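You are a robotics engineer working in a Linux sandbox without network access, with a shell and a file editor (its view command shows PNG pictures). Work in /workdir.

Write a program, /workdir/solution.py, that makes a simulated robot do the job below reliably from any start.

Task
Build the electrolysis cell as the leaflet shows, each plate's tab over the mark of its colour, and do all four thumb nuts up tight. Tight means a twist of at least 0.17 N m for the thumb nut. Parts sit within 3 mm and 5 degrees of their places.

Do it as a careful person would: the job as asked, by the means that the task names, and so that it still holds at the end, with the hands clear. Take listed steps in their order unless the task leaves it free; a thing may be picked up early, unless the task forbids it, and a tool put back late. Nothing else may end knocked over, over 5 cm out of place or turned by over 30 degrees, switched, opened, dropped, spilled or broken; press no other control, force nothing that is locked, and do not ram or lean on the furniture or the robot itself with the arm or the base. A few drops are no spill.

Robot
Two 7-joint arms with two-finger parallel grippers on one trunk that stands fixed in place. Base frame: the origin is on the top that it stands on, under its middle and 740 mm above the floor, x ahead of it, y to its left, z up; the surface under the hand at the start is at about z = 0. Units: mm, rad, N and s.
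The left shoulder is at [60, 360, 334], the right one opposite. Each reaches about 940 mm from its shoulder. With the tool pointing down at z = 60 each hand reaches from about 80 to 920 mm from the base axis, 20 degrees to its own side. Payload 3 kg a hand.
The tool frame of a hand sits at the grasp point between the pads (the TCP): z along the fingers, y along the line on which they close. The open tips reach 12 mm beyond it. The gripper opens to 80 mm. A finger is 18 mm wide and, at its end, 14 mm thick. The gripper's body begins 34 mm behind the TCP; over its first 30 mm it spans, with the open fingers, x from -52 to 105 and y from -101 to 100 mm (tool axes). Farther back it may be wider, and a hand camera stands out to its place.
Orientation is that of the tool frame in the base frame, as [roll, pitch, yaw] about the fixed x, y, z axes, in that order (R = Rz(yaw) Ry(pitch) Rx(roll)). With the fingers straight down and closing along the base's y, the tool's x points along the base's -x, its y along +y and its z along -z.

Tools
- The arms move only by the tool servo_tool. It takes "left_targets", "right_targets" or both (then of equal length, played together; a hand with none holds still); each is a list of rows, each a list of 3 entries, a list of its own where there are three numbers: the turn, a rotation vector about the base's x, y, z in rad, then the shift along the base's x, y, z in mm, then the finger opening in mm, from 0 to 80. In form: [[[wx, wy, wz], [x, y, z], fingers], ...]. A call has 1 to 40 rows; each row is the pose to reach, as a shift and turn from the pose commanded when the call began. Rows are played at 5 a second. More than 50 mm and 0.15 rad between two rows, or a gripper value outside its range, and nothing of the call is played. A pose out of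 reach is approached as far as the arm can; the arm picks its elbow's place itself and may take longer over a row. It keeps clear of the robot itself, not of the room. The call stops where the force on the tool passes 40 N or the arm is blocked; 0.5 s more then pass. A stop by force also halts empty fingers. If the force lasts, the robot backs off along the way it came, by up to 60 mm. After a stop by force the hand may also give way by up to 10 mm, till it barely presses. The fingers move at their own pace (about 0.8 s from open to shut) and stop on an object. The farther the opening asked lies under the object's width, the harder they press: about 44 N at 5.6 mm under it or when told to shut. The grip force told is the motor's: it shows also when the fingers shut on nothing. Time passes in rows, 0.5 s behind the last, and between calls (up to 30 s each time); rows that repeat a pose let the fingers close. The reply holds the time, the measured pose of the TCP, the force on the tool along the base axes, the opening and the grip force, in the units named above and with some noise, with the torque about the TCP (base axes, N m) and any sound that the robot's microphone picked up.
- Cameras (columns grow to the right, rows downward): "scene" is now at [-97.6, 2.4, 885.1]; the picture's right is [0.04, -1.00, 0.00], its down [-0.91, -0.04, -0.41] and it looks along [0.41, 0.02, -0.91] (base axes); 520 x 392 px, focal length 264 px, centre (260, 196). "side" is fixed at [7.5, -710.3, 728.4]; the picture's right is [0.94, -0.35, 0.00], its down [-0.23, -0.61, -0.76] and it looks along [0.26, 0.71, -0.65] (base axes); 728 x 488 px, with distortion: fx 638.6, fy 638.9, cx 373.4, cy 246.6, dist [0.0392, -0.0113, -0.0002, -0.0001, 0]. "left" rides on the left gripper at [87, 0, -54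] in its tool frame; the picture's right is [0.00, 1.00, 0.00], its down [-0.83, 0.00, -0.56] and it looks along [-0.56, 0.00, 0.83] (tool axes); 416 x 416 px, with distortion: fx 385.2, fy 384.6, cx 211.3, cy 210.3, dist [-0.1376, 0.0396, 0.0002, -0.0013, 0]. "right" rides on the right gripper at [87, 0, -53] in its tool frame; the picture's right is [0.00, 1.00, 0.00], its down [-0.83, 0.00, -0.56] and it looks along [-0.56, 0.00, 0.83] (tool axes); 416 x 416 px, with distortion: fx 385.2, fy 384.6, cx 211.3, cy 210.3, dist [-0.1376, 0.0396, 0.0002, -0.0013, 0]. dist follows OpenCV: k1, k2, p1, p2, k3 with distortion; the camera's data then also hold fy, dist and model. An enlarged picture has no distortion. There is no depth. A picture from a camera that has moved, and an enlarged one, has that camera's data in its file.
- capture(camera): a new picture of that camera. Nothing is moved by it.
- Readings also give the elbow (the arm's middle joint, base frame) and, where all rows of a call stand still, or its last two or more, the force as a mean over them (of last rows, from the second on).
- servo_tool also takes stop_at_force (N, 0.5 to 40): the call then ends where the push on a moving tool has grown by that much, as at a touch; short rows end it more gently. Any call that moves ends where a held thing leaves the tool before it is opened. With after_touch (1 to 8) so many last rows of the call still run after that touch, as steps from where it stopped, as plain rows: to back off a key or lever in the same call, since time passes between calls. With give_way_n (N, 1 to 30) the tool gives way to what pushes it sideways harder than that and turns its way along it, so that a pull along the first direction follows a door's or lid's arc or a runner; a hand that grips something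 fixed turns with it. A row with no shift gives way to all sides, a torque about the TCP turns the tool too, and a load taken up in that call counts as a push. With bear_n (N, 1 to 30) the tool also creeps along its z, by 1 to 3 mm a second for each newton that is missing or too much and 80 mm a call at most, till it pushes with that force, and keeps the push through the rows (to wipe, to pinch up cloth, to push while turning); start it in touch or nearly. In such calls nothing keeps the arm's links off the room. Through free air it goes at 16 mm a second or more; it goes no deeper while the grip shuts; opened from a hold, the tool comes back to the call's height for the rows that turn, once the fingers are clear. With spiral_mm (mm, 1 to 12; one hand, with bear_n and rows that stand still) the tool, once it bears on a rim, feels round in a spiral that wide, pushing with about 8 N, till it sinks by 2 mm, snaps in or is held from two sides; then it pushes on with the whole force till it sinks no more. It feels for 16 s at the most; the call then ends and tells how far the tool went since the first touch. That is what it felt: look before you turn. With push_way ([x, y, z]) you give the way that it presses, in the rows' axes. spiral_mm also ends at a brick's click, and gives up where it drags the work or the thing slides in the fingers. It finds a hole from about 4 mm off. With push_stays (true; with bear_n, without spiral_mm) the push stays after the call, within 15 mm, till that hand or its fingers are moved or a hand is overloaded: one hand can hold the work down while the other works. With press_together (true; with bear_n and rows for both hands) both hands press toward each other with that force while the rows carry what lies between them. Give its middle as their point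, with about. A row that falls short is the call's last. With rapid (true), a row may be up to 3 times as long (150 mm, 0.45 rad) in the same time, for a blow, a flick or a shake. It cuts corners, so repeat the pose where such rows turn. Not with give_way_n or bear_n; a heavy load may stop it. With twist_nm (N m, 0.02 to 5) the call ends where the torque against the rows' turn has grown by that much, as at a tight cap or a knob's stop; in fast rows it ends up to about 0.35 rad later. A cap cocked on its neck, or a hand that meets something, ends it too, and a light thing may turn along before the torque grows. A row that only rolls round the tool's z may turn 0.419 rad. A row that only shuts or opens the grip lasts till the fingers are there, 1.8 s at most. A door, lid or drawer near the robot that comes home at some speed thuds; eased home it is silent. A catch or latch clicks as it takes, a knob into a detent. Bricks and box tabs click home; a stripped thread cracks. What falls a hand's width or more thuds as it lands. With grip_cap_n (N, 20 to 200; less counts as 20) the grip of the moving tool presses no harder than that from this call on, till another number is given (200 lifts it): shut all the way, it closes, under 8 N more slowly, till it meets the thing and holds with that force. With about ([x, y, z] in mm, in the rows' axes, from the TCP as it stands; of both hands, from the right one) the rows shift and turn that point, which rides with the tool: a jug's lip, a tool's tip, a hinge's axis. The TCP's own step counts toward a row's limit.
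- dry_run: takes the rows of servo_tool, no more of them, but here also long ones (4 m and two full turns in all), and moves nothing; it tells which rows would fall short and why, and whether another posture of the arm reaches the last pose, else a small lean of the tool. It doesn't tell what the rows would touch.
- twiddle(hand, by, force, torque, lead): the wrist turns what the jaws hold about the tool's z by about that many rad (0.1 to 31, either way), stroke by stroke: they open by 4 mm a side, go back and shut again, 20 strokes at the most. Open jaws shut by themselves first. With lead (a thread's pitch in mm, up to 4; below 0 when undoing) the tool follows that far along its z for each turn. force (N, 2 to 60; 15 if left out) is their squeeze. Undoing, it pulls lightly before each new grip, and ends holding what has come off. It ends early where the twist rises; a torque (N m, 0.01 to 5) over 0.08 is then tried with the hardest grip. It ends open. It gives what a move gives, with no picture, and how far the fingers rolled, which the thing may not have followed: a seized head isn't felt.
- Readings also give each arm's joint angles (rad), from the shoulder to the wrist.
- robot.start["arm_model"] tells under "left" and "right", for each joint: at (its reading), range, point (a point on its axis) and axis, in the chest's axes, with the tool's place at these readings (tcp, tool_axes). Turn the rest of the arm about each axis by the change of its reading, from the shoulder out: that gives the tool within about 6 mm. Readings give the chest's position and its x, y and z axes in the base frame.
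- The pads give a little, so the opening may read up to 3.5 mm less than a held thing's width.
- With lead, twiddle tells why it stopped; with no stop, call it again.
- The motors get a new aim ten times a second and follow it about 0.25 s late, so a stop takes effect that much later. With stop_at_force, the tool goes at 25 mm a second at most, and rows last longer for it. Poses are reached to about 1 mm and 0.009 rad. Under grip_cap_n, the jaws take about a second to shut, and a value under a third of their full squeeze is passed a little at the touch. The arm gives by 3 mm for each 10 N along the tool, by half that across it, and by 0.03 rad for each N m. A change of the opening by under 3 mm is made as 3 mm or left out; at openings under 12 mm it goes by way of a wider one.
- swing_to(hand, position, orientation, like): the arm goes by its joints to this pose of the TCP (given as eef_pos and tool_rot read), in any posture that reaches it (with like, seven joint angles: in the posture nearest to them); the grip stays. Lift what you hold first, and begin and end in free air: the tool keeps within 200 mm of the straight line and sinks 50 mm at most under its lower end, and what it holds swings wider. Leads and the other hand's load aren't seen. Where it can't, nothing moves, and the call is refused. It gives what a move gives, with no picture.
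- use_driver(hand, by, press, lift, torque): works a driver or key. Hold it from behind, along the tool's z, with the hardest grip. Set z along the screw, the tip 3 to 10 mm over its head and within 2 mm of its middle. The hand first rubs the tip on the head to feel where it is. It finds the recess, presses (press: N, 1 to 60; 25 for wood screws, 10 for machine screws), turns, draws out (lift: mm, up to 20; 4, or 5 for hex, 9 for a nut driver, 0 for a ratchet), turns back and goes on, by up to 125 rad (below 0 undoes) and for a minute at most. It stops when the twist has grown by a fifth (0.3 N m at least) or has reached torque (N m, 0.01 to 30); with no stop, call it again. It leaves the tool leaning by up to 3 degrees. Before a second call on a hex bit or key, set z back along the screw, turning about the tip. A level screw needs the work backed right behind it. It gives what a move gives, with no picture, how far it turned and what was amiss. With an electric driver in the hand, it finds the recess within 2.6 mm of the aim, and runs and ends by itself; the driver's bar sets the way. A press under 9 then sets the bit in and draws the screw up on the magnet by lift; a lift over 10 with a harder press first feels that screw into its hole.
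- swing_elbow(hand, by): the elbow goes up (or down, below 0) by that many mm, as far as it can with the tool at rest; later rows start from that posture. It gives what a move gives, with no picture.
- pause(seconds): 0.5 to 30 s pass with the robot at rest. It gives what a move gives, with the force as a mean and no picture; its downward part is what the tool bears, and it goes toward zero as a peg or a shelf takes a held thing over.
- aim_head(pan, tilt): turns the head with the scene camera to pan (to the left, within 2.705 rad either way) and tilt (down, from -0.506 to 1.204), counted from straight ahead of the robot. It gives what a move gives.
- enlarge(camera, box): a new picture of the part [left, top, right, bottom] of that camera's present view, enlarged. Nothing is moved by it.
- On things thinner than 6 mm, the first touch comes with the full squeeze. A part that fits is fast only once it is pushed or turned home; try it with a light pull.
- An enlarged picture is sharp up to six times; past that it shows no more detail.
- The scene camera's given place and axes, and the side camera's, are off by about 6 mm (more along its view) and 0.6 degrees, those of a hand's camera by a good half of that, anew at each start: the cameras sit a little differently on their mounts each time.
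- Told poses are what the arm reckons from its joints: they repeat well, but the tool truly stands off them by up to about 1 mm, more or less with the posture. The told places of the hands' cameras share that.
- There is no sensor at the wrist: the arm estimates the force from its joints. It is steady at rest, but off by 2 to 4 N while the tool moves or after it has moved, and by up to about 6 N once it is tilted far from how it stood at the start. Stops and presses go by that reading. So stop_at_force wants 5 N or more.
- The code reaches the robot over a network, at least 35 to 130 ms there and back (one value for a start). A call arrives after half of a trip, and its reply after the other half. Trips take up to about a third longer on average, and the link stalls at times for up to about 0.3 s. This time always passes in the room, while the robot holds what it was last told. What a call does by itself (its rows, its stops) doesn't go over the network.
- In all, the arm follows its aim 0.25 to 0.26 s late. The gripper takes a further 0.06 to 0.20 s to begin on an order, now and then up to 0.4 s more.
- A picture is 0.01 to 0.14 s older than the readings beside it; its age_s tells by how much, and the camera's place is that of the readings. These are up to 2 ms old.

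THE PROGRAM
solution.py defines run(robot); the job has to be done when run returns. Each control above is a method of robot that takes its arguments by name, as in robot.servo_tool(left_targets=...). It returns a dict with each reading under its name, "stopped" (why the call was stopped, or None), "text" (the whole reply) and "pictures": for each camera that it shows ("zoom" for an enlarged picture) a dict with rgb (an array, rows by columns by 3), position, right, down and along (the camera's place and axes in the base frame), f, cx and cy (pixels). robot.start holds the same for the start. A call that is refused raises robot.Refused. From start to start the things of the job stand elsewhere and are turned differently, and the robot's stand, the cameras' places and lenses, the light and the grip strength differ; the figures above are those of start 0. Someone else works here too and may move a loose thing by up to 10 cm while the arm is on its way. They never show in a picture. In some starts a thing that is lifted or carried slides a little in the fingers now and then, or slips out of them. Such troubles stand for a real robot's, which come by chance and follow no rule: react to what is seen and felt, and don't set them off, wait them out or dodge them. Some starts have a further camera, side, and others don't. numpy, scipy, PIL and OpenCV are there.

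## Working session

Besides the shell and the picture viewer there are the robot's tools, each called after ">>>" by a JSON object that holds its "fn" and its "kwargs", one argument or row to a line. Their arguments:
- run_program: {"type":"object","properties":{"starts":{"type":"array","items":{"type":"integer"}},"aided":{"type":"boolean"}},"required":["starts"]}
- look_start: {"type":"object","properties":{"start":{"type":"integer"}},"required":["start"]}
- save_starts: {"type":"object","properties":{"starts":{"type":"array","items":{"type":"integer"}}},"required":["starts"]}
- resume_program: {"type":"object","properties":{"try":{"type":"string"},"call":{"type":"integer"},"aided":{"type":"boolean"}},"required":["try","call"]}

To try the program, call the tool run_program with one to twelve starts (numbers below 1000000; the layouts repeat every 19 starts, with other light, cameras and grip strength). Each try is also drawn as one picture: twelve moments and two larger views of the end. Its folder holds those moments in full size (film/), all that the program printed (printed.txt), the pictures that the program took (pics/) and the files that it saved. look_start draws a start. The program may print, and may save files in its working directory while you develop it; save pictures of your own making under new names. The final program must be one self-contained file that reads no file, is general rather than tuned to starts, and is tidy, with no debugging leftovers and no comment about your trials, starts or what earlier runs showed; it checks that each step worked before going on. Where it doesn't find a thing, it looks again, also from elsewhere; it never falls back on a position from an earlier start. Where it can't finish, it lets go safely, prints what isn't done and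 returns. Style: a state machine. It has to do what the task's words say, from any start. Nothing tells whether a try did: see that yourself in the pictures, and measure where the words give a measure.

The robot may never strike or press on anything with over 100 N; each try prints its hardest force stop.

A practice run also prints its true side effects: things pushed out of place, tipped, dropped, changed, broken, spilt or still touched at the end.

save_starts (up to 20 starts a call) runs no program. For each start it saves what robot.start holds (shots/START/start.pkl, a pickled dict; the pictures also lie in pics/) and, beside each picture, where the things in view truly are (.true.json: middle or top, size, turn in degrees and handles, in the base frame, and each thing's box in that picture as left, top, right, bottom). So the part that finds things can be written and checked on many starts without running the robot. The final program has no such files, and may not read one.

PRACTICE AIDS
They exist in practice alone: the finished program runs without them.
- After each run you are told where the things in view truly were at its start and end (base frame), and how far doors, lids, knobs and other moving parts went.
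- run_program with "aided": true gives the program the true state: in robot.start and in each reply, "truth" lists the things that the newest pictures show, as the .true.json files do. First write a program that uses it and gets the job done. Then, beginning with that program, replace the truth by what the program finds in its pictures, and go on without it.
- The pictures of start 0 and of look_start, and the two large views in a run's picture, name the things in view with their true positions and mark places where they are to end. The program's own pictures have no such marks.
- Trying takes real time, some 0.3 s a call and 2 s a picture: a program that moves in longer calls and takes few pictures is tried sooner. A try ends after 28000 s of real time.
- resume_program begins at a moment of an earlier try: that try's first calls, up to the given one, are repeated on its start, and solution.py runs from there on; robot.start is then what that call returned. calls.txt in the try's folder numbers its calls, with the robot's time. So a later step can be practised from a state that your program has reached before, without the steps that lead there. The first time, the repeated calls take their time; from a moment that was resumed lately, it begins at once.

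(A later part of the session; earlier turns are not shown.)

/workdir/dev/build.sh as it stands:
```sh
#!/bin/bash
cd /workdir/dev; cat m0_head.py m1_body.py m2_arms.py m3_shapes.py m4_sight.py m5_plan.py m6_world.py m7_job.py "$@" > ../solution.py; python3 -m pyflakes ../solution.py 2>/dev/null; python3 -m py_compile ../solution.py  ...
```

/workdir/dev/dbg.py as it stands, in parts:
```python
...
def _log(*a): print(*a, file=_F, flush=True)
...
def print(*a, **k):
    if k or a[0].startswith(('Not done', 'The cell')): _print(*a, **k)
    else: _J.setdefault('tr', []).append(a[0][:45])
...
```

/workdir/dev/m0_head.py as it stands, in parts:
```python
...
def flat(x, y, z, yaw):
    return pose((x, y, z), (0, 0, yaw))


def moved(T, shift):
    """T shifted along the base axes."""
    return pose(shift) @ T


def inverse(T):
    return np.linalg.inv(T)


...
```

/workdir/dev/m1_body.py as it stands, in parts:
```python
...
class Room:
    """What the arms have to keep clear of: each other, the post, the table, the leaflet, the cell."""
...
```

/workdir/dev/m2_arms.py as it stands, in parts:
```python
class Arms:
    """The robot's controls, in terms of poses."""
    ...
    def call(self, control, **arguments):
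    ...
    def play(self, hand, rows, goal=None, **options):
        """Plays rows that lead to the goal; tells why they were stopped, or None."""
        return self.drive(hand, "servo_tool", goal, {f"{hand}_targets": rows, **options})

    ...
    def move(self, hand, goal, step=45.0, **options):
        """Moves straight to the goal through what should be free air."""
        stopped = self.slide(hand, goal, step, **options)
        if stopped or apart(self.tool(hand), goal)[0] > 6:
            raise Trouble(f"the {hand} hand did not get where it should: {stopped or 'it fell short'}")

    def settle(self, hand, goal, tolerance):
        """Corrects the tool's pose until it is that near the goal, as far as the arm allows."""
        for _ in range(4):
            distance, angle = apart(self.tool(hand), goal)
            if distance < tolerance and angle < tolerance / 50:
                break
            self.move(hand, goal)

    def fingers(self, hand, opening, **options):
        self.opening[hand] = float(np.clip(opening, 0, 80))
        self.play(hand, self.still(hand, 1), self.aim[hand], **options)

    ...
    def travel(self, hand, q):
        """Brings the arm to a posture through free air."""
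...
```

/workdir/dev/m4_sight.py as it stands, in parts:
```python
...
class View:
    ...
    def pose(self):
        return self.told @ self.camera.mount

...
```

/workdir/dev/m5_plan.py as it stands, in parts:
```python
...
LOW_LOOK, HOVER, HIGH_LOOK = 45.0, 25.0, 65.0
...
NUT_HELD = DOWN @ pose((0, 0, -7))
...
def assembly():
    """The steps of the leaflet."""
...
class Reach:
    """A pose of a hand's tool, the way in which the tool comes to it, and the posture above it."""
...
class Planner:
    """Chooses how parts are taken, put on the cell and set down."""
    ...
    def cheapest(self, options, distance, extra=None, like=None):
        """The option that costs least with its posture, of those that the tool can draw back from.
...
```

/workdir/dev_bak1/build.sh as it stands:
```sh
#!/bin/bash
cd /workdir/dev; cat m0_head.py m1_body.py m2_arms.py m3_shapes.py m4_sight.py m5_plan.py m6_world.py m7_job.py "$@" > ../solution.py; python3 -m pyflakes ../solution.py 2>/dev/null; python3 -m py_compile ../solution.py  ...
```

```bash
cd /workdir; cat > dev/sm.py <<'E'
import sys,glob,re
for r in sys.argv[1:]:
  for f in sorted(glob.glob(f'/workdir/runs/{r}*/log.txt')):
    out=[];step=None
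    for n,l in enumerate(open(f),1):
        if l.startswith('TROUBLE'): out.append(f'\n   !{n}:'+l[8:].strip()[:90])
        elif l.startswith(('SHIFT','SET_DOWN','SURVEY','SEARCH','GIVE_UP','REVISIT')): out.append(f'{l.split()[0].lower()}@{n}')
        elif l.startswith('END'): out.append('\n   '+' '.join(l.split()[:2]))
        elif 'Traceback' in l or 'NOROUTE' in l or 'REFUSED' in l or 'passed its limit' in l: out.append(f'\n   ?{n}:'+l.strip()[:150])
    print(f.split('/')[3],' '.join(out))
E
python3 dev/sm.py 023; grep "twidd\|best_fit thumb nut.* \(7\|8\)[0-9]\.[0-9] y" runs/023_start6/log.txt | sed 's/.lead.: 1, .force.: 15, //; s/the twist at the wrist//' | cut -c1-200
```

```text
023_start15 
   !343:grip the left hand did not get where it should: it fell short 
   !355:approach the left hand did not get where it should: it fell short 
   !381:carry the top block is not to be made out in the fingers 
   !387:carry the top block is not to be made out in the fingers 
   !393:carry the top block is not to be made out in the fingers 
   !399:carry the top block is not to be made out in the fingers 
   !405:carry the top block is not to be made out in the fingers 
   !411:carry the top block is not to be made out in the fingers 
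   !417:carry the top block is not to be made out in the fingers 
   !423:carry the top block is not to be made out in the fingers 
   !429:carry the top block is not to be made out in the fingers 
   !435:carry the top block is not to be made out in the fingers 
   !441:carry the top block is not to be made out in the fingers 
   !447:carry the top block is not to be made out in the fingers give_up@448 
   END 339.3
023_start3 
   !94:grip the fingers met something on their way to the gasket shift@401 
   END 2280.2
023_start4 shift@249 shift@282 shift@308 shift@334 shift@360 shift@386 
   ?393:#256 357.3 servo r {'stop_at_force': 5.0} [327.5 296.9  16.5] y172 t0 w 0.0 F [-1.5, -0.1, 0.0] Mz 0.12 stopped in row 9 (right hand): the force on th shift@416 shift@442 shift@467 shift@493 shift@519 shift@549 shift@579 
   !665:grip the gasket is stuck 
   !1089:approach the thumb nut is not where it was survey@1192 search@1199 search@1216 search@1233 search@1250 search@1258 search@1266 search@1275 
   !1282:choose there is no way to take the thumb nut as it seems to lie search@1285 search@1295 
   !1303:choose there is no way to take the thumb nut as it seems to lie search@1306 search@1308 search@1318 search@1326 search@1334 search@1343 search@1345 search@1353 set_down@1383 
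   !1469:check the thumb nut is not on the cell search@1473 
   !1504:grip the thumb nut is stuck 
   !1525:grip the thumb nut is stuck shift@1539 
   ?1543:#977 1734.2 servo l {'bear_n': 5.0} [292.   68.9 101.4] y-30 t0 w 0.0 F [-1.7, 0.2, -0.9] Mz -0.03 stopped in row 3 (left hand): the force on the tool 
   !1576:grip the thumb nut is stuck 
   !1601:grip the thumb nut is stuck shift@1615 
   !1624:shift the thumb nut is not where it was search@1628 
   !1663:grip the thumb nut is stuck give_up@1664 
   END 2752.3
023_start6 
   !303:grip the part slipped out of the fingers search@310 
   !671:thread the thumb nut does not go on to its rod 
   !674:recover the part slipped out of the fingers revisit@677 
   !1007:tighten the cell is not where it was 
   END 2076.8
    best_fit thumb nut (387.6 36.5 84.4 y-174 t0) 0.71  err[ 0.6  0.5 -0.6] tt0
  #374 571.0 twidd l {'by': np.float64(28.361721966086826), 'torque': 0.15} [385.7  38.6  89.1] y-95 t1 w 35.5 F [0.7, 1.1, 1.5] Mz -0.09  ['fingers rolled: 20.071', 'strokes: 7']
    best_fit thumb nut (385.3 38.1 81.0 y-173 t1) 0.68  err[0.3 0.1 0. ] tt0
  #392 613.4 twidd l {'by': np.float64(7.073643645299017), 'torque': 0.15} [384.2  39.2  88.3] y-68 t0 w 37.0 F [0.3, 0.8, 1.2] Mz -0.06  ['fingers rolled: 7.069', 'strokes: 3']
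    best_fit thumb nut (384.9 38.6 80.0 y-173 t0) 0.69  err[-0.1  0.6  0. ] tt0
    best_fit thumb nut (342.8 -55.3 85.1 y69 t0) 0.65  err[-0.2 -0.3  0.1] tt0
  #445 755.8 twidd r {'by': 31, 'torque': 0.15} [343.8 -55.1  92.8] y88 t0 w 36.6 F [-1.7, -0.2, 0.5] Mz 0.03  ['fingers rolled: 21.118', 'strokes: 7']
    best_fit thumb nut (344.2 -54.9 83.3 y69 t0) 0.67  err[1.2 0.1 1.3] tt0
  #459 853.3 twidd r {'by': np.float64(21.16520927208155), 'torque': 0.15} [343.5 -55.8  90.5] y148 t1 w 34.4 F [-2.0, 0.1, 0.9] Mz 0.01  rose to the torque asked for ['fingers rolled: 19.879', 'strok
    best_fit thumb nut (343.1 -56.2 78.7 y69 t1) 0.65  err[ 0.1 -0.2  0.7] tt0
    best_fit thumb nut (395.1 -48.0 85.2 y-172 t1) 0.73  err[ 1.1 -1.   0.2] tt0
  #512 1002.5 twidd r {'by': 31, 'torque': 0.15} [394.7 -48.1  93.2] y78 t1 w 36.0 F [-1.6, 0.8, -0.1] Mz -0.02  ['fingers rolled: 20.769', 'strokes: 7']
    best_fit thumb nut (395.0 -47.8 82.6 y-171 t0) 0.69  err[1.  0.2 1.6] tt0
  #530 1078.9 twidd r {'by': np.float64(17.122186415693683), 'torque': 0.15} [394.5 -48.3  90.4] y107 t0 w 34.6 F [-0.9, 1.3, 0.0] Mz 0.01  ['fingers rolled: 17.122', 'strokes: 6']
    best_fit thumb nut (394.4 -48.0 79.3 y-172 t0) 0.69  err[ 0.4 -0.   0.3] tt0
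    best_fit thumb nut (331.0 24.1 84.4 y99 t0) 0.68  err[-0.   1.1 -0.6] tt0
  #582 1219.3 twidd l {'by': np.float64(28.334418083112737), 'torque': 0.15} [330.1  24.6  89.9] y-53 t0 w 36.6 F [-0.5, 0.4, -0.1] Mz -0.01  rose to the torque asked for ['fingers rolled: 16.389', 's
    best_fit thumb nut (331.0 23.7 82.2 y99 t1) 0.67  err[-0.  -0.3  0.2] tt0
  #597 1250.5 twidd l {'by': np.float64(14.370527740520766), 'torque': 0.15} [330.8  23.9  88.8] y155 t0 w 36.2 F [-0.2, -0.5, 0.3] Mz -0.05  rose to the torque asked for ['fingers rolled: 0.035', 'st
    best_fit thumb nut (330.6 23.8 81.5 y98 t1) 0.75  err[-0.4 -0.2 -0.5] tt0
  #613 1281.0 twidd l {'by': np.float64(9.809748558120477), 'torque': 0.15} [331.1  23.9  88.2] y165 t0 w 35.7 F [-1.5, 0.6, 0.8] Mz -0.11  rose to the torque asked for ['fingers rolled: 0.803', 'stro
    best_fit thumb nut (330.7 23.7 81.5 y98 t1) 0.75  err[-0.3 -0.3 -0.5] tt0
  #629 1359.7 twidd l {'by': 12, 'torque': 0.28} [382.   32.9  87.7] y71 t0 w 36.5 F [0.2, 0.5, 0.9] Mz 0.03  rose to the torque asked for ['fingers rolled: 10.873', 'strokes: 7']
  #642 1427.1 twidd l {'by': 12, 'torque': 0.28} [342.3 -54.6  89.3] y13 t0 w 35.5 F [-0.5, -1.3, 1.1] Mz -0.02  ['fingers rolled: 12.008', 'strokes: 6']
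  #657 1500.9 twidd l {'by': 12, 'torque': 0.28} [392.2 -46.4  88.8] y-30 t1 w 35.5 F [-0.5, -0.1, 1.1] Mz -0.05  ['fingers rolled: 12.008', 'strokes: 6']
  #688 1581.9 twidd r {'by': 12, 'torque': 0.28} [329.9  24.2  85.7] y-28 t0 w 35.5 F [-2.9, 0.3, 0.6] Mz 0.15  rose to the torque asked for ['fingers rolled: 7.33', 'strokes: 5']
  #701 1611.3 twidd r {'by': 12, 'torque': 0.28} [381.4  31.7  85.9] y-20 t0 w 36.6 F [-1.3, 1.1, 1.1] Mz 0.01  rose to the torque asked for ['fingers rolled: 1.536', 'strokes: 3']
  #716 1681.2 twidd r {'by': 12, 'torque': 0.28} [342.3 -55.5  86.7] y148 t1 w 34.6 F [-2.5, 0.4, 0.1] Mz 0.11  rose to the torque asked for ['fingers rolled: 10.577', 'strokes: 6']
  #731 1728.5 twidd r {'by': 12, 'torque': 0.28} [393.6 -48.   87.3] y-77 t0 w 35.8 F [-1.6, 0.7, 1.6] Mz 0.06  rose to the torque asked for ['fingers rolled: 5.672', 'strokes: 4']
  #746 1785.0 twidd r {'by': 12, 'torque': 0.28} [330.1  24.3  88.3] y180 t0 w 36.5 F [-2.0, 0.0, 0.5] Mz -0.02  rose to the torque asked for ['fingers rolled: 6.789', 'strokes: 5']
  #761 1822.2 twidd r {'by': 12, 'torque': 0.28} [381.1  32.5  86.3] y-69 t0 w 37.0 F [-1.4, 0.2, 0.8] Mz 0.16  rose to the torque asked for ['fingers rolled: 1.763', 'strokes: 3']
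  #778 1882.3 twidd r {'by': 12, 'torque': 0.28} [341.9 -55.1  86.8] y148 t1 w 34.6 F [-1.9, 1.0, 1.9] Mz 0.04  rose to the torque asked for ['fingers rolled: 7.435', 'strokes: 5']
  #794 1937.5 twidd l {'by': 12, 'torque': 0.28} [392.4 -46.5  88.4] y55 t0 w 35.2 F [-0.1, 0.0, 1.4] Mz 0.0  rose to the torque asked for ['fingers rolled: 6.004', 'strokes: 5']
  #805 1964.5 twidd l {'by': 12, 'torque': 0.28} [329.8  25.4  86.3] y168 t0 w 37.1 F [-0.5, 0.7, 0.7] Mz -0.07  rose to the torque asked for ['fingers rolled: 0.785', 'strokes: 2']
  #816 2004.8 twidd l {'by': 12, 'torque': 0.28} [380.4  33.9  88.1] y22 t0 w 34.6 F [-0.4, 0.7, 0.6] Mz -0.01  rose to the torque asked for ['fingers rolled: 5.498', 'strokes: 4']
  #832 2070.6 twidd r {'by': 12, 'torque': 0.28} [341.2 -54.1  87.3] y-170 t1 w 34.9 F [-1.4, 0.0, 0.3] Mz 0.01  rose to the torque asked for ['fingers rolled: 10.437', 'strokes: 5']
```

```bash
cd /workdir; grep -n "^THREAD" runs/023_start6/log.txt; sed -n '660,682p' runs/023_start6/log.txt | cut -c1-190; n=$(grep -n "^THREAD" runs/023_start6/log.txt | tail -1 | cut -d: -f1); sed -n "$((n)),$((n+28))p" runs/023_start6/log.txt | cut -c1-170
```

```text
566:THREAD thumb nut 8
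664:THREAD thumb nut 9
761:THREAD thumb nut 10
865:THREAD thumb nut 11
    best_fit thumb nut (343.8 -47.7 95.0 y68 t1) 0.54  err[ 1.8 -0.7  1. ] tt0
    best_fit cell base (364.3 -5.2 0.1 y7 t0) 0.51  err[ 0.3 -0.2  0.1] tt0
    fit cell base (363.9 -5.3 0.1 y7 t0) 0.61  err[-0.1 -0.3  0.1] tt0
   plan right (341.2 -48.0 85.5 y7 t180) c-1.5 w24.0 o0   part (404.1 -352.8 11.1 y-104 t0) held (1.8 0.5 6.0 y-60 t179) cpu1
THREAD thumb nut 9
  #423 661.7 servo r  [341.7 -47.6  96.1] y8 t0 w 22.2 F [-1.0, 0.8, 0.4] Mz 0.23  
  #424 662.6 servo r  [341.5 -47.7  96. ] y8 t0 w 22.2 F [-1.2, 0.4, 0.2] Mz 0.22  
  #425 663.4 servo r  [341.5 -47.7  95.9] y8 t0 w 22.2 F [-1.2, 0.5, 0.2] Mz 0.21  
  #426 664.3 servo r  [341.6 -47.8  95.8] y7 t0 w 22.2 F [-1.4, -0.5, -0.6] Mz 0.14  
  #427 665.6 servo r {'stop_at_force': 5.0} [340.6 -48.2  94. ] y7 t0 w 22.2 F [-0.9, 0.1, 1.0] Mz 0.06 stopped in row 3 (right hand): the force on the tool changed by as muc 
  #428 670.9 servo r {'bear_n': 8.0, 'spiral_mm': 3, 'push_way': [0, 0, -1]} [340.5 -48.3  93.7] y7 t0 w 21.4 F [-1.3, 0.6, 2.1] Mz 0.15 stopped in row 2 (right hand): it sank and bears agai
TROUBLE thread the thumb nut does not go on to its rod
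RECOVER thumb nut 9
  #429 672.0 servo r  [340.7 -48.  130.1] y7 t0 w 10.2 F [-0.6, 1.5, -0.1] Mz -0.01 stopped in row 2 (right hand): the held thing left the tool; the comma 
TROUBLE recover the part slipped out of the fingers
RECOVER thumb nut 9
  #430 673.2 servo r  [340.7 -47.9 130.2] y7 t0 w 31.7 F [-1.1, 0.8, 0.0] Mz 0.0  
REVISIT thumb nut 9
  #431 674.5 servo r  [332.5 -48.  177.6] y0 t0 w 31.7 F [-1.5, 1.4, 0.8] Mz -0.06  
CHECK thumb nut 9
  look 77 r
    best_fit cell base (362.5 -11.4 0.2 y9 t0) 0.63  err[-0.5  0.6  0.2] tt0
    fit cell base (362.1 -11.4 0.2 y9 t0) 0.62  err[-0.9  0.6  0.2] tt0
THREAD thumb nut 11
  #561 1126.3 servo l  [332.   23.4  96.1] y159 t0 w 21.4 F [-0.3, 1.4, 0.7] Mz -0.05  
  #562 1127.1 servo l  [332.1  23.4  96.4] y159 t0 w 21.4 F [-0.3, 1.3, 0.8] Mz -0.01  
  #563 1128.7 servo l {'stop_at_force': 5.0} [331.6  23.5  92.7] y159 t0 w 21.4 F [0.5, 1.5, 0.8] Mz -0.02 stopped in row 5 (left hand): the force on the tool changed by 
  #564 1134.5 servo l {'bear_n': 5.0, 'about': [-1.6461362930527343, 0.4014390814625628, -6.81816651019048]} [330.   24.5  92.1] y-47 t0 w 21.4 F [1.2, 2.0, 6.6] Mz -0.1 
  #565 1136.0 servo l  [330.   24.6  92. ] y-47 t0 w 32.5 F [0.0, 0.3, -0.2] Mz -0.07  
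  #566 1137.3 servo l  [329.   24.7 114.8] y-47 t0 w 32.5 F [0.3, 1.6, -0.4] Mz -0.12  
  #567 1138.5 servo l  [328.5  24.6 148.9] y-47 t0 w 32.5 F [0.0, 0.7, -0.3] Mz -0.06  
  #568 1139.4 servo l  [327.7  24.5 175.4] y-47 t0 w 32.5 F [-0.3, -0.2, 0.4] Mz -0.04  
CHECK thumb nut 11
  look 97 l
    best_fit cell base (362.9 -11.5 0.0 y9 t0) 0.69  err[0.9 0.5 0. ] tt0
    fit cell base (362.8 -11.5 -0.0 y9 t0) 0.76  err[ 0.8  0.5 -0. ] tt0
    best_fit thumb nut (331.0 24.1 84.4 y99 t0) 0.68  err[-0.   1.1 -0.6] tt0
RUN_DOWN thumb nut 11
  #571 1147.3 swing l  [331.   23.6 176.6] y159 t0 w 32.5 F [-0.8, -0.5, -0.3] Mz -0.17  
  #572 1148.2 servo l  [330.9  23.6 176.6] y159 t0 w 32.5 F [-0.7, -0.4, -0.3] Mz -0.17  
  #573 1149.4 servo l  [331.1  23.7 121.3] y159 t0 w 32.5 F [1.4, 0.5, 1.1] Mz 0.05  
  look 98 l
    best_fit cell base (362.5 -12.1 0.1 y9 t0) 0.55  err[ 0.5 -0.1  0.1] tt0
    fit cell base (362.5 -12.1 0.2 y9 t0) 0.68  err[ 0.5 -0.1  0.2] tt0
  #576 1152.2 servo l  [331.   23.9 111.4] y159 t0 w 32.5 F [-1.2, 0.6, 0.4] Mz 0.1  
  #577 1153.6 servo l {'stop_at_force': 8.0} [331.3  23.9  91.7] y159 t0 w 32.5 F [-0.5, 1.4, 0.7] Mz 0.02  
  #578 1154.6 servo l  [331.2  23.9  91.8] y159 t0 w 32.5 F [-0.5, 1.4, 0.7] Mz 0.02  
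  #579 1155.4 servo l  [331.1  23.9  91.8] y159 t0 w 32.5 F [-0.5, 1.4, 0.8] Mz 0.02  
  #580 1156.3 servo l  [331.1  23.9  91.8] y159 t0 w 32.5 F [-0.5, 1.4, 0.8] Mz 0.02  
  #581 1157.1 servo l  [330.4  23.1  91.2] y159 t0 w 32.5 F [-0.3, -0.4, 0.0] Mz -0.01  
  #582 1219.3 twidd l {'by': np.float64(28.334418083112737), 'lead': 1, 'force': 15, 'torque': 0.15} [330.1  24.6  89.9] y-53 t0 w 36.6 F [-0.5, 0.4, -0.1] Mz -0.01 the t
  #583 1220.6 servo l  [330.   24.7 115.1] y-53 t0 w 33.6 F [-0.5, 0.6, 0.4] Mz 0.1  
```

```bash
cd /workdir/dev; cat > x2.py <<'E'
def run(robot):
    room=Room(); A=Arms(robot,room); _J['truth']=[]; _J['state']='x'
    room.leaflet=flat(534.7,-30.8,0,0); room.cell=flat(362.5,-12.1,0,math.radians(9)); P=Planner(room,A.joints)
    steps=assembly()[8:]
    def tr(p):
        A.call('capture',camera=h)
        t=min([t for t in _J['truth'] if t['name']=='thumb nut'],key=lambda t:math.dist(t['centre'][:2],p[:2]))
        c=[t for t in _J['truth'] if t['name']=='cell base']
        return t['centre'],t['yaw'],t['foot_top_z'],c and (c[0]['centre'][:2],c[0]['yaw'])
    def still():
        r=A.call('pause',seconds=0.5); return r[h+'_moment'][2],r[h+'_wrist_force']
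    def roll(a,dz=0,n=None,**o):
        n=n or math.ceil(abs(a)/0.4); goal=moved(A.aim[h]@pose(turn=(0,0,a)),(0,0,dz))
        return A.play(h,[[[0,0,-a*k/n],[0,0,dz*k/n],A.opening[h]] for k in range(1,n+1)],goal,**o)
    try:
        step=steps[3]; R=P.cheapest([Reach('left',room.cell@s@inverse(NUT_HELD),0.) for s in step.seats],HOVER,P.turning_cost); h='left'
        A.travel(h,R.high); A.fingers(h,34); G=moved(R.tool,(0,0,5.5)); A.move(h,moved(G,(0,0,25))); A.move(h,G,step=5); A.settle(h,G,.3); p=G[:3,3]
        _log('T',tr(p))
        for k in range(5):
            A.fingers(h,0,grip_cap_n=20); _log('  shut',still())
            s=roll(3.2,-0.5,twist_nm=0.2); _log('  turned',still(),tr(p))
            A.fingers(h,32); _log('  open',still()); G=moved(G,(0,0,-.5)); roll(-3.2); A.settle(h,G,.3)
            if s: break
        for k in range(5):
            m0=still()[0]; A.fingers(h,0,grip_cap_n=200); _log('  shut',m0,still(),A.reading[h+'_gripper_force'])
            for j in range(8):
                roll(.4,-.06,n=2); m=still(); _log('   S',m,tr(p))
                if abs(m[0]-m0)>.33: break
            A.fingers(h,32); _log('  open',still()); 
            if abs(m[0]-m0)>.33: break
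            G=moved(G,(0,0,-.5)); A.move(h,G@pose(turn=(0,0,1.6))); A.settle(h,G,.3)
    except Exception: _log(traceback.format_exc())
E
./build.sh dbg.py x2.py
```

```text
2243 ../solution.py
```

>>> {"fn": "resume_program", "kwargs": {
  "try": "023_start6",
  "call": 568,
  "aided": true
}}

```text
start 6: the program ran to its end; ended at 1370 s after 216 calls; force stops 0; side effects: none; picture: runs/024_start6/film.png
truly, at the start (base frame, mm): cell base middle [366.0, -7.0, 40.0], turned 6.0 degrees; cell gasket middle [255.0, 352.0, 20.0], turned -91.0 degrees; anode plate middle [360.0, 207.0, 20.0], turned -90.0 degrees; membrane frame middle [357.0, 341.0, 20.0], turned -75.0 degrees; cathode plate middle [278.0, 200.0, 20.0], turned -90.0 degrees; cell gasket middle [463.0, 202.0, 20.0], turned -83.0 degrees; top cell block middle [236.0, -293.0, 9.0], turned -161.0 degrees; clamp bar middle [401.0, -225.0, 18.0], turned -93.0 degrees; clamp bar middle [404.0, -279.0, 18.0], turned -90.0 degrees; thumb nut middle [404.0, -353.0, 12.0], turned -84.0 degrees; thumb nut middle [222.0, 21.0, 8.0], turned -98.0 degrees; thumb nut middle [313.0, -118.0, 8.0], turned 138.0 degrees; thumb nut middle [490.0, -177.0, 12.0], turned 70.0 degrees; leaflet middle [627.0, -19.0, 133.0], turned -88.0 degrees
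truly, at the end (base frame, mm): cell base middle [362.0, -12.0, 40.0], turned 9.0 degrees; cell gasket middle [362.0, -12.0, 44.0], turned -171.0 degrees; anode plate middle [351.0, -14.0, 34.0], turned 9.0 degrees; membrane frame middle [363.0, -12.0, 38.0], turned 9.0 degrees; cathode plate middle [374.0, -10.0, 41.0], turned 9.0 degrees; cell gasket middle [362.0, -12.0, 31.0], turned 8.0 degrees; top cell block middle [363.0, -12.0, 55.0], turned -171.0 degrees; clamp bar middle [389.0, -9.0, 68.0], turned 9.0 degrees; clamp bar middle [337.0, -16.0, 68.0], turned -172.0 degrees; thumb nut middle [343.0, -56.0, 79.0], turned -166.0 degrees; thumb nut middle [394.0, -48.0, 79.0], turned -73.0 degrees; thumb nut middle [382.0, 31.0, 80.0], turned -97.0 degrees; thumb nut middle [330.0, 23.0, 80.0], turned 71.0 degrees; leaflet middle [627.0, -19.0, 133.0], turned -88.0 degrees
```

```bash
cd /workdir; grep -v "^  #" runs/024_start6/log.txt | cut -c1-170; grep "twist_nm" runs/024_start6/log.txt | cut -c1-200
```

```text
T ([331.0, 23.0, 85.0], -138.0, [77.0, 92.0], ([362.0, -12.0], 9.0))
  shut (-0.01, [-0.2, 0.6, 1.0])
  turned (-0.08, [-0.4, -0.6, -0.3]) ([331.0, 23.0, 84.0], 39.0, [77.0, 92.0], ([362.0, -12.0], 9.0))
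  open (-0.06, [-0.6, -0.4, -0.6])
  shut (-0.1, [2.5, 0.5, 0.3])
  turned (-0.09, [-3.5, 4.1, 2.7]) ([331.0, 23.0, 84.0], -144.0, [76.0, 91.0], ([362.0, -12.0], 9.0))
  open (-0.09, [-0.2, 0.9, 0.7])
  shut (0.06, [-0.4, 4.6, 1.7])
  turned (-0.07, [0.4, 3.5, 2.1]) ([331.0, 23.0, 83.0], 31.0, [75.0, 91.0], ([362.0, -12.0], 9.0))
  open (-0.11, [-0.5, -0.9, 0.9])
  shut (0.04, [2.5, 3.2, 0.5])
  turned (0.05, [-0.2, 4.3, 0.9]) ([331.0, 23.0, 82.0], -159.0, [75.0, 90.0], ([362.0, -12.0], 9.0))
  open (-0.02, [-0.7, 1.5, 0.5])
  shut (-0.14, [2.1, 3.7, 0.9])
  turned (0.0, [-0.9, -0.4, 0.1]) ([331.0, 23.0, 82.0], 106.0, [75.0, 90.0], ([362.0, -12.0], 9.0))
  open (0.0, [-0.9, -0.4, 0.1])
  shut -0.04 (-0.07, [-1.3, 2.0, 1.3]) 39.3
   S (-0.03, [0.1, 0.2, 1.0]) ([331.0, 23.0, 82.0], 91.0, [75.0, 90.0], ([362.0, -12.0], 9.0))
   S (0.04, [-0.4, -0.3, 0.2]) ([331.0, 23.0, 82.0], 68.0, [75.0, 90.0], ([362.0, -12.0], 9.0))
   S (-0.02, [-1.1, 0.4, 3.7]) ([331.0, 23.0, 82.0], 45.0, [75.0, 90.0], ([362.0, -12.0], 9.0))
   S (0.06, [-2.0, 1.5, 3.2]) ([331.0, 23.0, 82.0], 22.0, [74.0, 89.0], ([362.0, -12.0], 9.0))
   S (0.11, [-0.7, 1.9, 3.7]) ([331.0, 23.0, 82.0], -1.0, [74.0, 89.0], ([362.0, -12.0], 9.0))
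   S (0.18, [-1.5, 0.5, 4.3]) ([331.0, 23.0, 82.0], -23.0, [74.0, 89.0], ([362.0, -12.0], 9.0))
   S (0.16, [-0.1, 1.6, 3.5]) ([331.0, 23.0, 82.0], -46.0, [74.0, 89.0], ([362.0, -12.0], 9.0))
   S (-0.06, [-1.2, 1.4, 4.8]) ([331.0, 23.0, 82.0], -69.0, [74.0, 89.0], ([362.0, -12.0], 9.0))
  open (-0.04, [-1.1, 0.2, 1.6])
  shut -0.02 (-0.1, [-0.2, 1.9, 0.8]) 39.1
   S (0.09, [-0.8, 0.3, 0.5]) ([331.0, 23.0, 82.0], -89.0, [74.0, 89.0], ([362.0, -12.0], 9.0))
   S (0.1, [0.1, -0.9, 1.0]) ([330.0, 23.0, 82.0], -112.0, [74.0, 89.0], ([362.0, -12.0], 9.0))
   S (0.16, [0.0, 0.3, 0.0]) ([331.0, 23.0, 82.0], -134.0, [74.0, 89.0], ([362.0, -12.0], 9.0))
   S (0.11, [-0.3, -0.4, 1.2]) ([330.0, 23.0, 82.0], -157.0, [74.0, 89.0], ([362.0, -12.0], 9.0))
   S (0.04, [0.0, 0.8, 1.1]) ([331.0, 23.0, 81.0], 180.0, [74.0, 89.0], ([362.0, -12.0], 9.0))
   S (0.01, [-1.1, -0.2, 0.3]) ([330.0, 23.0, 81.0], 157.0, [74.0, 89.0], ([362.0, -12.0], 9.0))
   S (0.13, [0.6, -0.3, 0.7]) ([331.0, 23.0, 81.0], 134.0, [74.0, 89.0], ([362.0, -12.0], 9.0))
   S (0.11, [-0.5, -0.3, 0.0]) ([330.0, 23.0, 81.0], 111.0, [74.0, 89.0], ([362.0, -12.0], 9.0))
  open (0.04, [-0.4, -0.4, 0.0])
  shut -0.05 (-0.03, [0.5, 2.9, 0.2]) 39.1
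   S (0.09, [-0.7, 3.7, 1.4]) ([330.0, 23.0, 81.0], 92.0, [74.0, 89.0], ([362.0, -12.0], 9.0))
   S (-0.01, [0.4, 0.4, 0.1]) ([330.0, 23.0, 81.0], 69.0, [74.0, 89.0], ([362.0, -12.0], 9.0))
   S (0.02, [0.5, 1.0, 1.4]) ([330.0, 23.0, 81.0], 46.0, [74.0, 89.0], ([362.0, -12.0], 9.0))
   S (0.11, [-0.1, -0.1, 1.4]) ([330.0, 23.0, 81.0], 23.0, [73.0, 89.0], ([362.0, -12.0], 9.0))
   S (0.1, [0.2, 1.4, -0.2]) ([330.0, 23.0, 81.0], 0.0, [73.0, 88.0], ([362.0, -12.0], 9.0))
   S (0.05, [-1.1, 3.7, 1.7]) ([330.0, 23.0, 81.0], -22.0, [73.0, 88.0], ([362.0, -12.0], 9.0))
   S (0.16, [-0.5, 3.6, 1.9]) ([330.0, 23.0, 81.0], -45.0, [73.0, 88.0], ([362.0, -12.0], 9.0))
   S (0.26, [-0.6, 4.2, 2.3]) ([330.0, 23.0, 81.0], -68.0, [73.0, 88.0], ([362.0, -12.0], 9.0))
  open (0.13, [-0.2, 0.1, 1.6])
  shut 0.04 (0.06, [1.1, 2.4, 1.2]) 39.0
   S (0.14, [0.3, 0.7, 1.0]) ([330.0, 23.0, 81.0], -88.0, [73.0, 88.0], ([362.0, -12.0], 9.0))
   S (0.15, [-0.5, 0.5, 1.1]) ([330.0, 23.0, 81.0], -110.0, [73.0, 88.0], ([362.0, -12.0], 9.0))
   S (0.19, [-1.1, -0.4, 0.3]) ([330.0, 23.0, 81.0], -133.0, [73.0, 88.0], ([362.0, -12.0], 9.0))
   S (0.12, [-3.7, -0.6, 1.2]) ([330.0, 23.0, 81.0], -156.0, [73.0, 88.0], ([362.0, -12.0], 9.0))
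   S (0.26, [-2.2, -0.9, 0.5]) ([330.0, 23.0, 80.0], -179.0, [73.0, 88.0], ([362.0, -12.0], 9.0))
   S (0.25, [-4.2, -2.0, 0.9]) ([330.0, 23.0, 80.0], 159.0, [73.0, 88.0], ([362.0, -12.0], 9.0))
   S (0.29, [-3.0, 0.0, 1.9]) ([330.0, 23.0, 80.0], 136.0, [73.0, 88.0], ([362.0, -12.0], 9.0))
   S (0.17, [-3.7, -1.1, 1.4]) ([330.0, 23.0, 80.0], 116.0, [73.0, 88.0], ([362.0, -12.0], 9.0))
  open (-0.09, [-0.8, -0.2, 0.8])
  shut -0.05 (0.1, [-0.8, 1.5, 0.3]) 39.0
   S (0.19, [-1.0, 0.6, 0.9]) ([330.0, 23.0, 80.0], 94.0, [73.0, 88.0], ([362.0, -12.0], 9.0))
   S (0.16, [-0.8, -0.4, 1.1]) ([330.0, 23.0, 80.0], 73.0, [73.0, 88.0], ([362.0, -12.0], 9.0))
   S (0.04, [-0.9, -0.3, 1.0]) ([330.0, 23.0, 80.0], 72.0, [73.0, 88.0], ([362.0, -12.0], 9.0))
   S (0.29, [0.5, 1.6, 1.1]) ([330.0, 23.0, 80.0], 71.0, [73.0, 88.0], ([362.0, -12.0], 9.0))
  open (-0.01, [-0.2, 0.7, 1.1])
  #12 1157.3 servo l {'twist_nm': 0.2} [330.7  23.7  91.1] y-24 t0 w 23.2 F [0.3, -0.4, -0.1] Mz -0.07  
  #24 1172.6 servo l {'twist_nm': 0.2} [330.2  24.   90.9] y-25 t0 w 22.9 F [-3.6, 4.1, 2.8] Mz -0.09  
  #33 1184.5 servo l {'twist_nm': 0.2} [330.3  23.8  90.5] y-25 t0 w 22.7 F [0.5, 3.0, 1.9] Mz -0.1  
  #45 1199.2 servo l {'twist_nm': 0.2} [330.2  24.3  89.8] y-25 t0 w 21.8 F [-0.1, 4.0, 0.5] Mz 0.05  
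  #57 1213.1 servo l {'twist_nm': 0.2} [330.5  23.4  89.7] y60 t0 w 21.6 F [-1.0, -0.3, 0.1] Mz 0.02 stopped in row 6 (left hand): the torque grew by the amount asked; the 
```

```bash
cd /workdir; sed -n '326,343p;349,381p' runs/023_start15/log.txt | cut -c1-175; echo; sed -n '232,281p' runs/023_start4/log.txt | cut -c1-175 | grep -v "sheet tray\|leaflet"
```

```text
CHOOSE top block 5
   plan left (129.0 -178.0 15.2 y140 t169) c4.7 w56.0 o66   part (130.0 -178.8 9.0 y-40 t0) held None cpu1
APPROACH top block 5
  #202 253.2 swing r  [335.8  28.7 216.2] y-80 t1 w 37.5 F [-0.6, -1.2, 0.2] Mz -0.08  
  #203 255.6 swing r  [ 431.4 -245.1  822.4] y-111 t34 w 37.5 F [-0.2, -1.2, 0.9] Mz -0.07  
  #204 259.6 swing l  [330.4 -60.2 346.6] y179 t0 w 80.1 F [-0.6, -0.3, 1.1] Mz 0.01  
  #205 261.4 swing l  [ 129.1 -177.8  125.2] y140 t11 w 80.1 F [-0.2, 0.4, -0.2] Mz 0.12  
  look 38 l
    locate top block (130.6 -178.7 7.4 y-40 t1) 0.63  err[ 0.6 -0.7 -1.6] tt0
    locate thumb nut (225.0 -174.2 8.0 y-180 t1) 0.80  err[-1.   0.8 -0. ] tt0
  #208 263.9 servo l  [ 129.3 -177.9  125.4] y140 t11 w 66.0 F [0.0, 0.2, -0.1] Mz 0.13  
  #209 267.1 servo l {'stop_at_force': 12.0} [ 129.  -177.1   60.3] y140 t12 w 66.0 F [-0.6, -0.5, 0.9] Mz -0.08  
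  look 39 l
    locate top block (130.5 -178.0 8.3 y-40 t0) 0.60  err[ 0.5 -0.  -0.7] tt0
   plan left (123.7 -172.4 14.0 y140 t180) c1.7 w56.0 o66   part (129.9 -177.5 9.0 y-40 t0) held None cpu1
GRIP top block 5
  #212 269.4 servo l  [ 127.4 -176.2   57.5] y140 t10 w 66.0 F [0.2, 0.3, 0.6] Mz -0.08  
TROUBLE grip the left hand did not get where it should: it fell short
APPROACH top block 5
  #215 277.3 swing l  [ 124.  -172.1  124.1] y-40 t0 w 66.0 F [0.8, -0.2, 0.8] Mz 0.0  
  look 40 l
    locate top block (130.3 -177.7 7.7 y-40 t1) 0.68  err[ 0.3  0.3 -1.3] tt0
  #218 279.7 servo l  [ 123.9 -172.1  124. ] y-40 t0 w 66.0 F [0.8, -0.3, 0.9] Mz -0.02  
  #219 281.2 servo l {'stop_at_force': 12.0} [ 125.1 -173.9  105.6] y-40 t3 w 66.0 F [-0.7, 0.3, 0.5] Mz -0.06  
TROUBLE approach the left hand did not get where it should: it fell short
RECOVER top block 5
  #220 281.9 servo l  [ 125.  -173.7  129.3] y-40 t3 w 66.0 F [0.0, 1.1, -0.2] Mz -0.11  
CHOOSE top block 5
   plan left (128.7 -176.4 16.5 y140 t160) c4.3 w56.0 o66   part (130.8 -178.1 9.0 y-40 t0) held None cpu1
APPROACH top block 5
  #221 288.2 swing l  [ 128.1 -176.1  126.3] y141 t20 w 66.0 F [-1.3, -0.1, -1.2] Mz 0.08  
  look 41 l
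    locate top block (130.5 -178.6 7.2 y-40 t1) 0.56  err[ 0.5 -0.6 -1.8] tt0
  #224 290.5 servo l  [ 128.1 -176.1  126.3] y140 t20 w 66.0 F [-1.3, -0.2, -1.1] Mz 0.06  
  #225 293.6 servo l {'stop_at_force': 12.0} [ 127.6 -175.8   61.4] y140 t20 w 66.0 F [-0.7, 0.2, 0.8] Mz 0.16  
  look 42 l
    locate top block (130.2 -177.9 8.2 y-40 t0) 0.59  err[ 0.2  0.1 -0.8] tt0
   plan left (127.3 -175.4 16.5 y140 t160) c2.1 w56.0 o66   part (129.4 -177.2 9.0 y-40 t0) held None cpu1
GRIP top block 5
  #228 295.9 servo l  [ 128.  -175.3   51.6] y140 t20 w 66.0 F [0.1, 0.8, 1.2] Mz 0.13  
  #229 297.3 servo l {'stop_at_force': 8.0} [ 127.7 -175.6   30.6] y140 t20 w 66.0 F [-0.6, 1.2, 0.9] Mz 0.02  
  #230 298.7 servo l {'stop_at_force': 5.0} [ 127.2 -176.1   16.5] y140 t20 w 66.0 F [-0.7, 0.7, 1.1] Mz 0.09  
  #231 300.5 servo l {'grip_cap_n': 30} [ 127.3 -175.7   16.9] y140 t20 w 55.8 F [-1.0, 0.4, 0.3] Mz 0.1  
  #232 301.8 servo l {'stop_at_force': 12.0} [ 127.5 -175.5   31.9] y140 t20 w 55.8 F [0.1, -0.3, -1.6] Mz 0.02  
  #233 303.0 servo l  [ 126.9 -175.4   61.4] y140 t20 w 55.8 F [0.2, -0.7, -1.5] Mz -0.01  
  #234 304.2 servo l  [ 128.1 -175.   126. ] y140 t20 w 55.8 F [-0.5, -0.4, -0.8] Mz 0.16  
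CARRY top block 5
  look 43 l
    best_fit top block (131.5 -178.3 118.4 y-40 t0) 0.20  err[ 0.5 -0.3 -0.6] tt0
    locate top block (130.5 -196.5 117.5 y-47 t18) 0.15  err[ -0.5 -18.5  -1.5] tt0
TROUBLE carry the top block is not to be made out in the fingers

    best_fit membrane frame (300.2 121.2 38.1 y137 t0) 0.77  err[-0.8  0.2  0.1] tt0
CHOOSE cathode plate 3
   plan right (327.8 312.7 17.5 y-3 t180) c9.5 w0.0 o0 floor [-29.    1.4   0. ] part (286.6 314.7 18.9 y-92 t27) held None cpu1
APPROACH cathode plate 3
  #145 192.2 swing l  [363.8  58.2 208.7] y-43 t0 w 64.3 F [-0.4, 0.5, 0.6] Mz 0.01  
  #146 196.2 swing l  [431.7 244.9 822.1] y112 t34 w 64.3 F [-0.2, 0.0, 0.1] Mz 0.02  
  #147 199.5 swing r  [327.3 311.6 218.1] y-3 t0 w 64.3 F [-1.0, -1.3, -1.0] Mz -0.06  
  #148 200.6 swing r  [326.9 311.8 129.8] y-3 t0 w 64.3 F [1.4, 0.7, 0.0] Mz -0.14  
  look 27 r
    locate cathode plate (285.5 314.3 17.6 y-92 t26) 0.76  err[-0.9  0.3 -1.4] tt27
  #151 206.6 servo r  [327.4 312.  127. ] y-3 t0 w 0.0 F [1.0, -0.4, 0.1] Mz -0.03  
  #152 209.8 servo r {'stop_at_force': 12.0} [328.3 311.6  62.2] y-3 t0 w 0.0 F [1.1, 0.3, -1.4] Mz 0.13  
  look 28 r
    locate cathode plate (284.5 314.4 16.8 y-91 t22) 0.68  err[-1.9  0.4 -2.2] tt27
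   plan right (327.5 312.9 18.1 y-2 t180) c7.5 w0.0 o0 floor [-29.    0.9   0. ] part (285.0 314.4 17.2 y-91 t22) held None cpu3
SHIFT cathode plate 3
  #155 213.2 servo r  [327.2 313.2  53.6] y-2 t0 w 0.0 F [0.0, 0.6, 0.4] Mz 0.11  
  #156 214.6 servo r {'stop_at_force': 8.0} [327.2 313.   32.6] y-2 t0 w 0.0 F [0.2, 0.3, -1.4] Mz 0.12  
  #157 217.1 servo r {'stop_at_force': 5.0} [327.3 313.2  16.5] y-2 t0 w 0.0 F [0.6, 0.3, 1.9] Mz 0.17  
  #158 218.6 servo r {'stop_at_force': 8.0} [321.3 312.2  16.3] y-2 t0 w 0.0 F [0.9, 1.0, 0.3] Mz 0.07 stopped in row 4 (right hand): the force on the tool changed by as muc 
  #159 219.4 servo r  [328.7 313.1  16.2] y-2 t0 w 0.0 F [0.9, 0.9, 2.8] Mz 0.06  
  #160 220.8 servo r  [328.4 313.8  60.4] y-2 t0 w 0.0 F [2.1, 0.1, -1.2] Mz 0.0  
  #161 222.0 servo r  [328.5 313.9  94.2] y-2 t0 w 0.0 F [0.7, 0.1, 0.2] Mz -0.07  
  #162 223.1 servo r  [329.7 313.7 128.2] y-2 t0 w 0.0 F [0.7, 0.1, 0.5] Mz -0.05  
  look 29 r
    locate cathode plate (292.2 314.4 14.6 y-90 t21) 0.75  err[-0.8  0.4 -1.4] tt23
CHOOSE cathode plate 3
   plan right (335.3 302.3 16.6 y0 t180) c9.7 w0.0 o0 floor [-29.  -0.  -0.] part (292.7 314.3 15.3 y-90 t21) held None cpu1
APPROACH cathode plate 3
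  #165 226.6 servo r  [335.  302.6 127.1] y0 t0 w 0.0 F [-1.4, 1.3, -0.2] Mz 0.14  
  look 30 r
    locate cathode plate (291.9 314.1 15.0 y-90 t21) 0.77  err[-1.1  0.1 -1. ] tt23
  #168 232.2 swing r  [291.7 305.3 128.2] y-90 t11 w 0.0 F [0.0, -0.9, 0.2] Mz 0.01  
  look 31 r
    locate cathode plate (293.4 315.2 13.5 y-90 t23) 0.75  err[ 0.4  1.2 -2.5] tt23
  #171 237.8 swing r  [335.5 300.1 126.1] y180 t0 w 0.0 F [0.9, 0.5, -0.5] Mz -0.01  
  look 32 r
    locate cathode plate (293.9 314.1 14.8 y-90 t25) 0.64  err[ 0.9  0.1 -1.2] tt23
  #174 241.3 servo r  [335.6 300.1 126.2] y180 t0 w 0.0 F [1.0, 0.4, -0.5] Mz 0.0  
  #175 244.5 servo r {'stop_at_force': 12.0} [334.5 301.4  62.5] y180 t0 w 0.0 F [1.7, 1.4, 0.0] Mz 0.07  
  look 33 r
    locate cathode plate (294.4 313.6 14.2 y-91 t24) 0.54  err[ 1.4 -0.4 -1.8] tt23
   plan right (335.0 300.6 16.6 y179 t180) c8.1 w0.0 o0 floor [-29.    0.5   0. ] part (293.2 313.3 16.6 y-91 t24) held None cpu6
```

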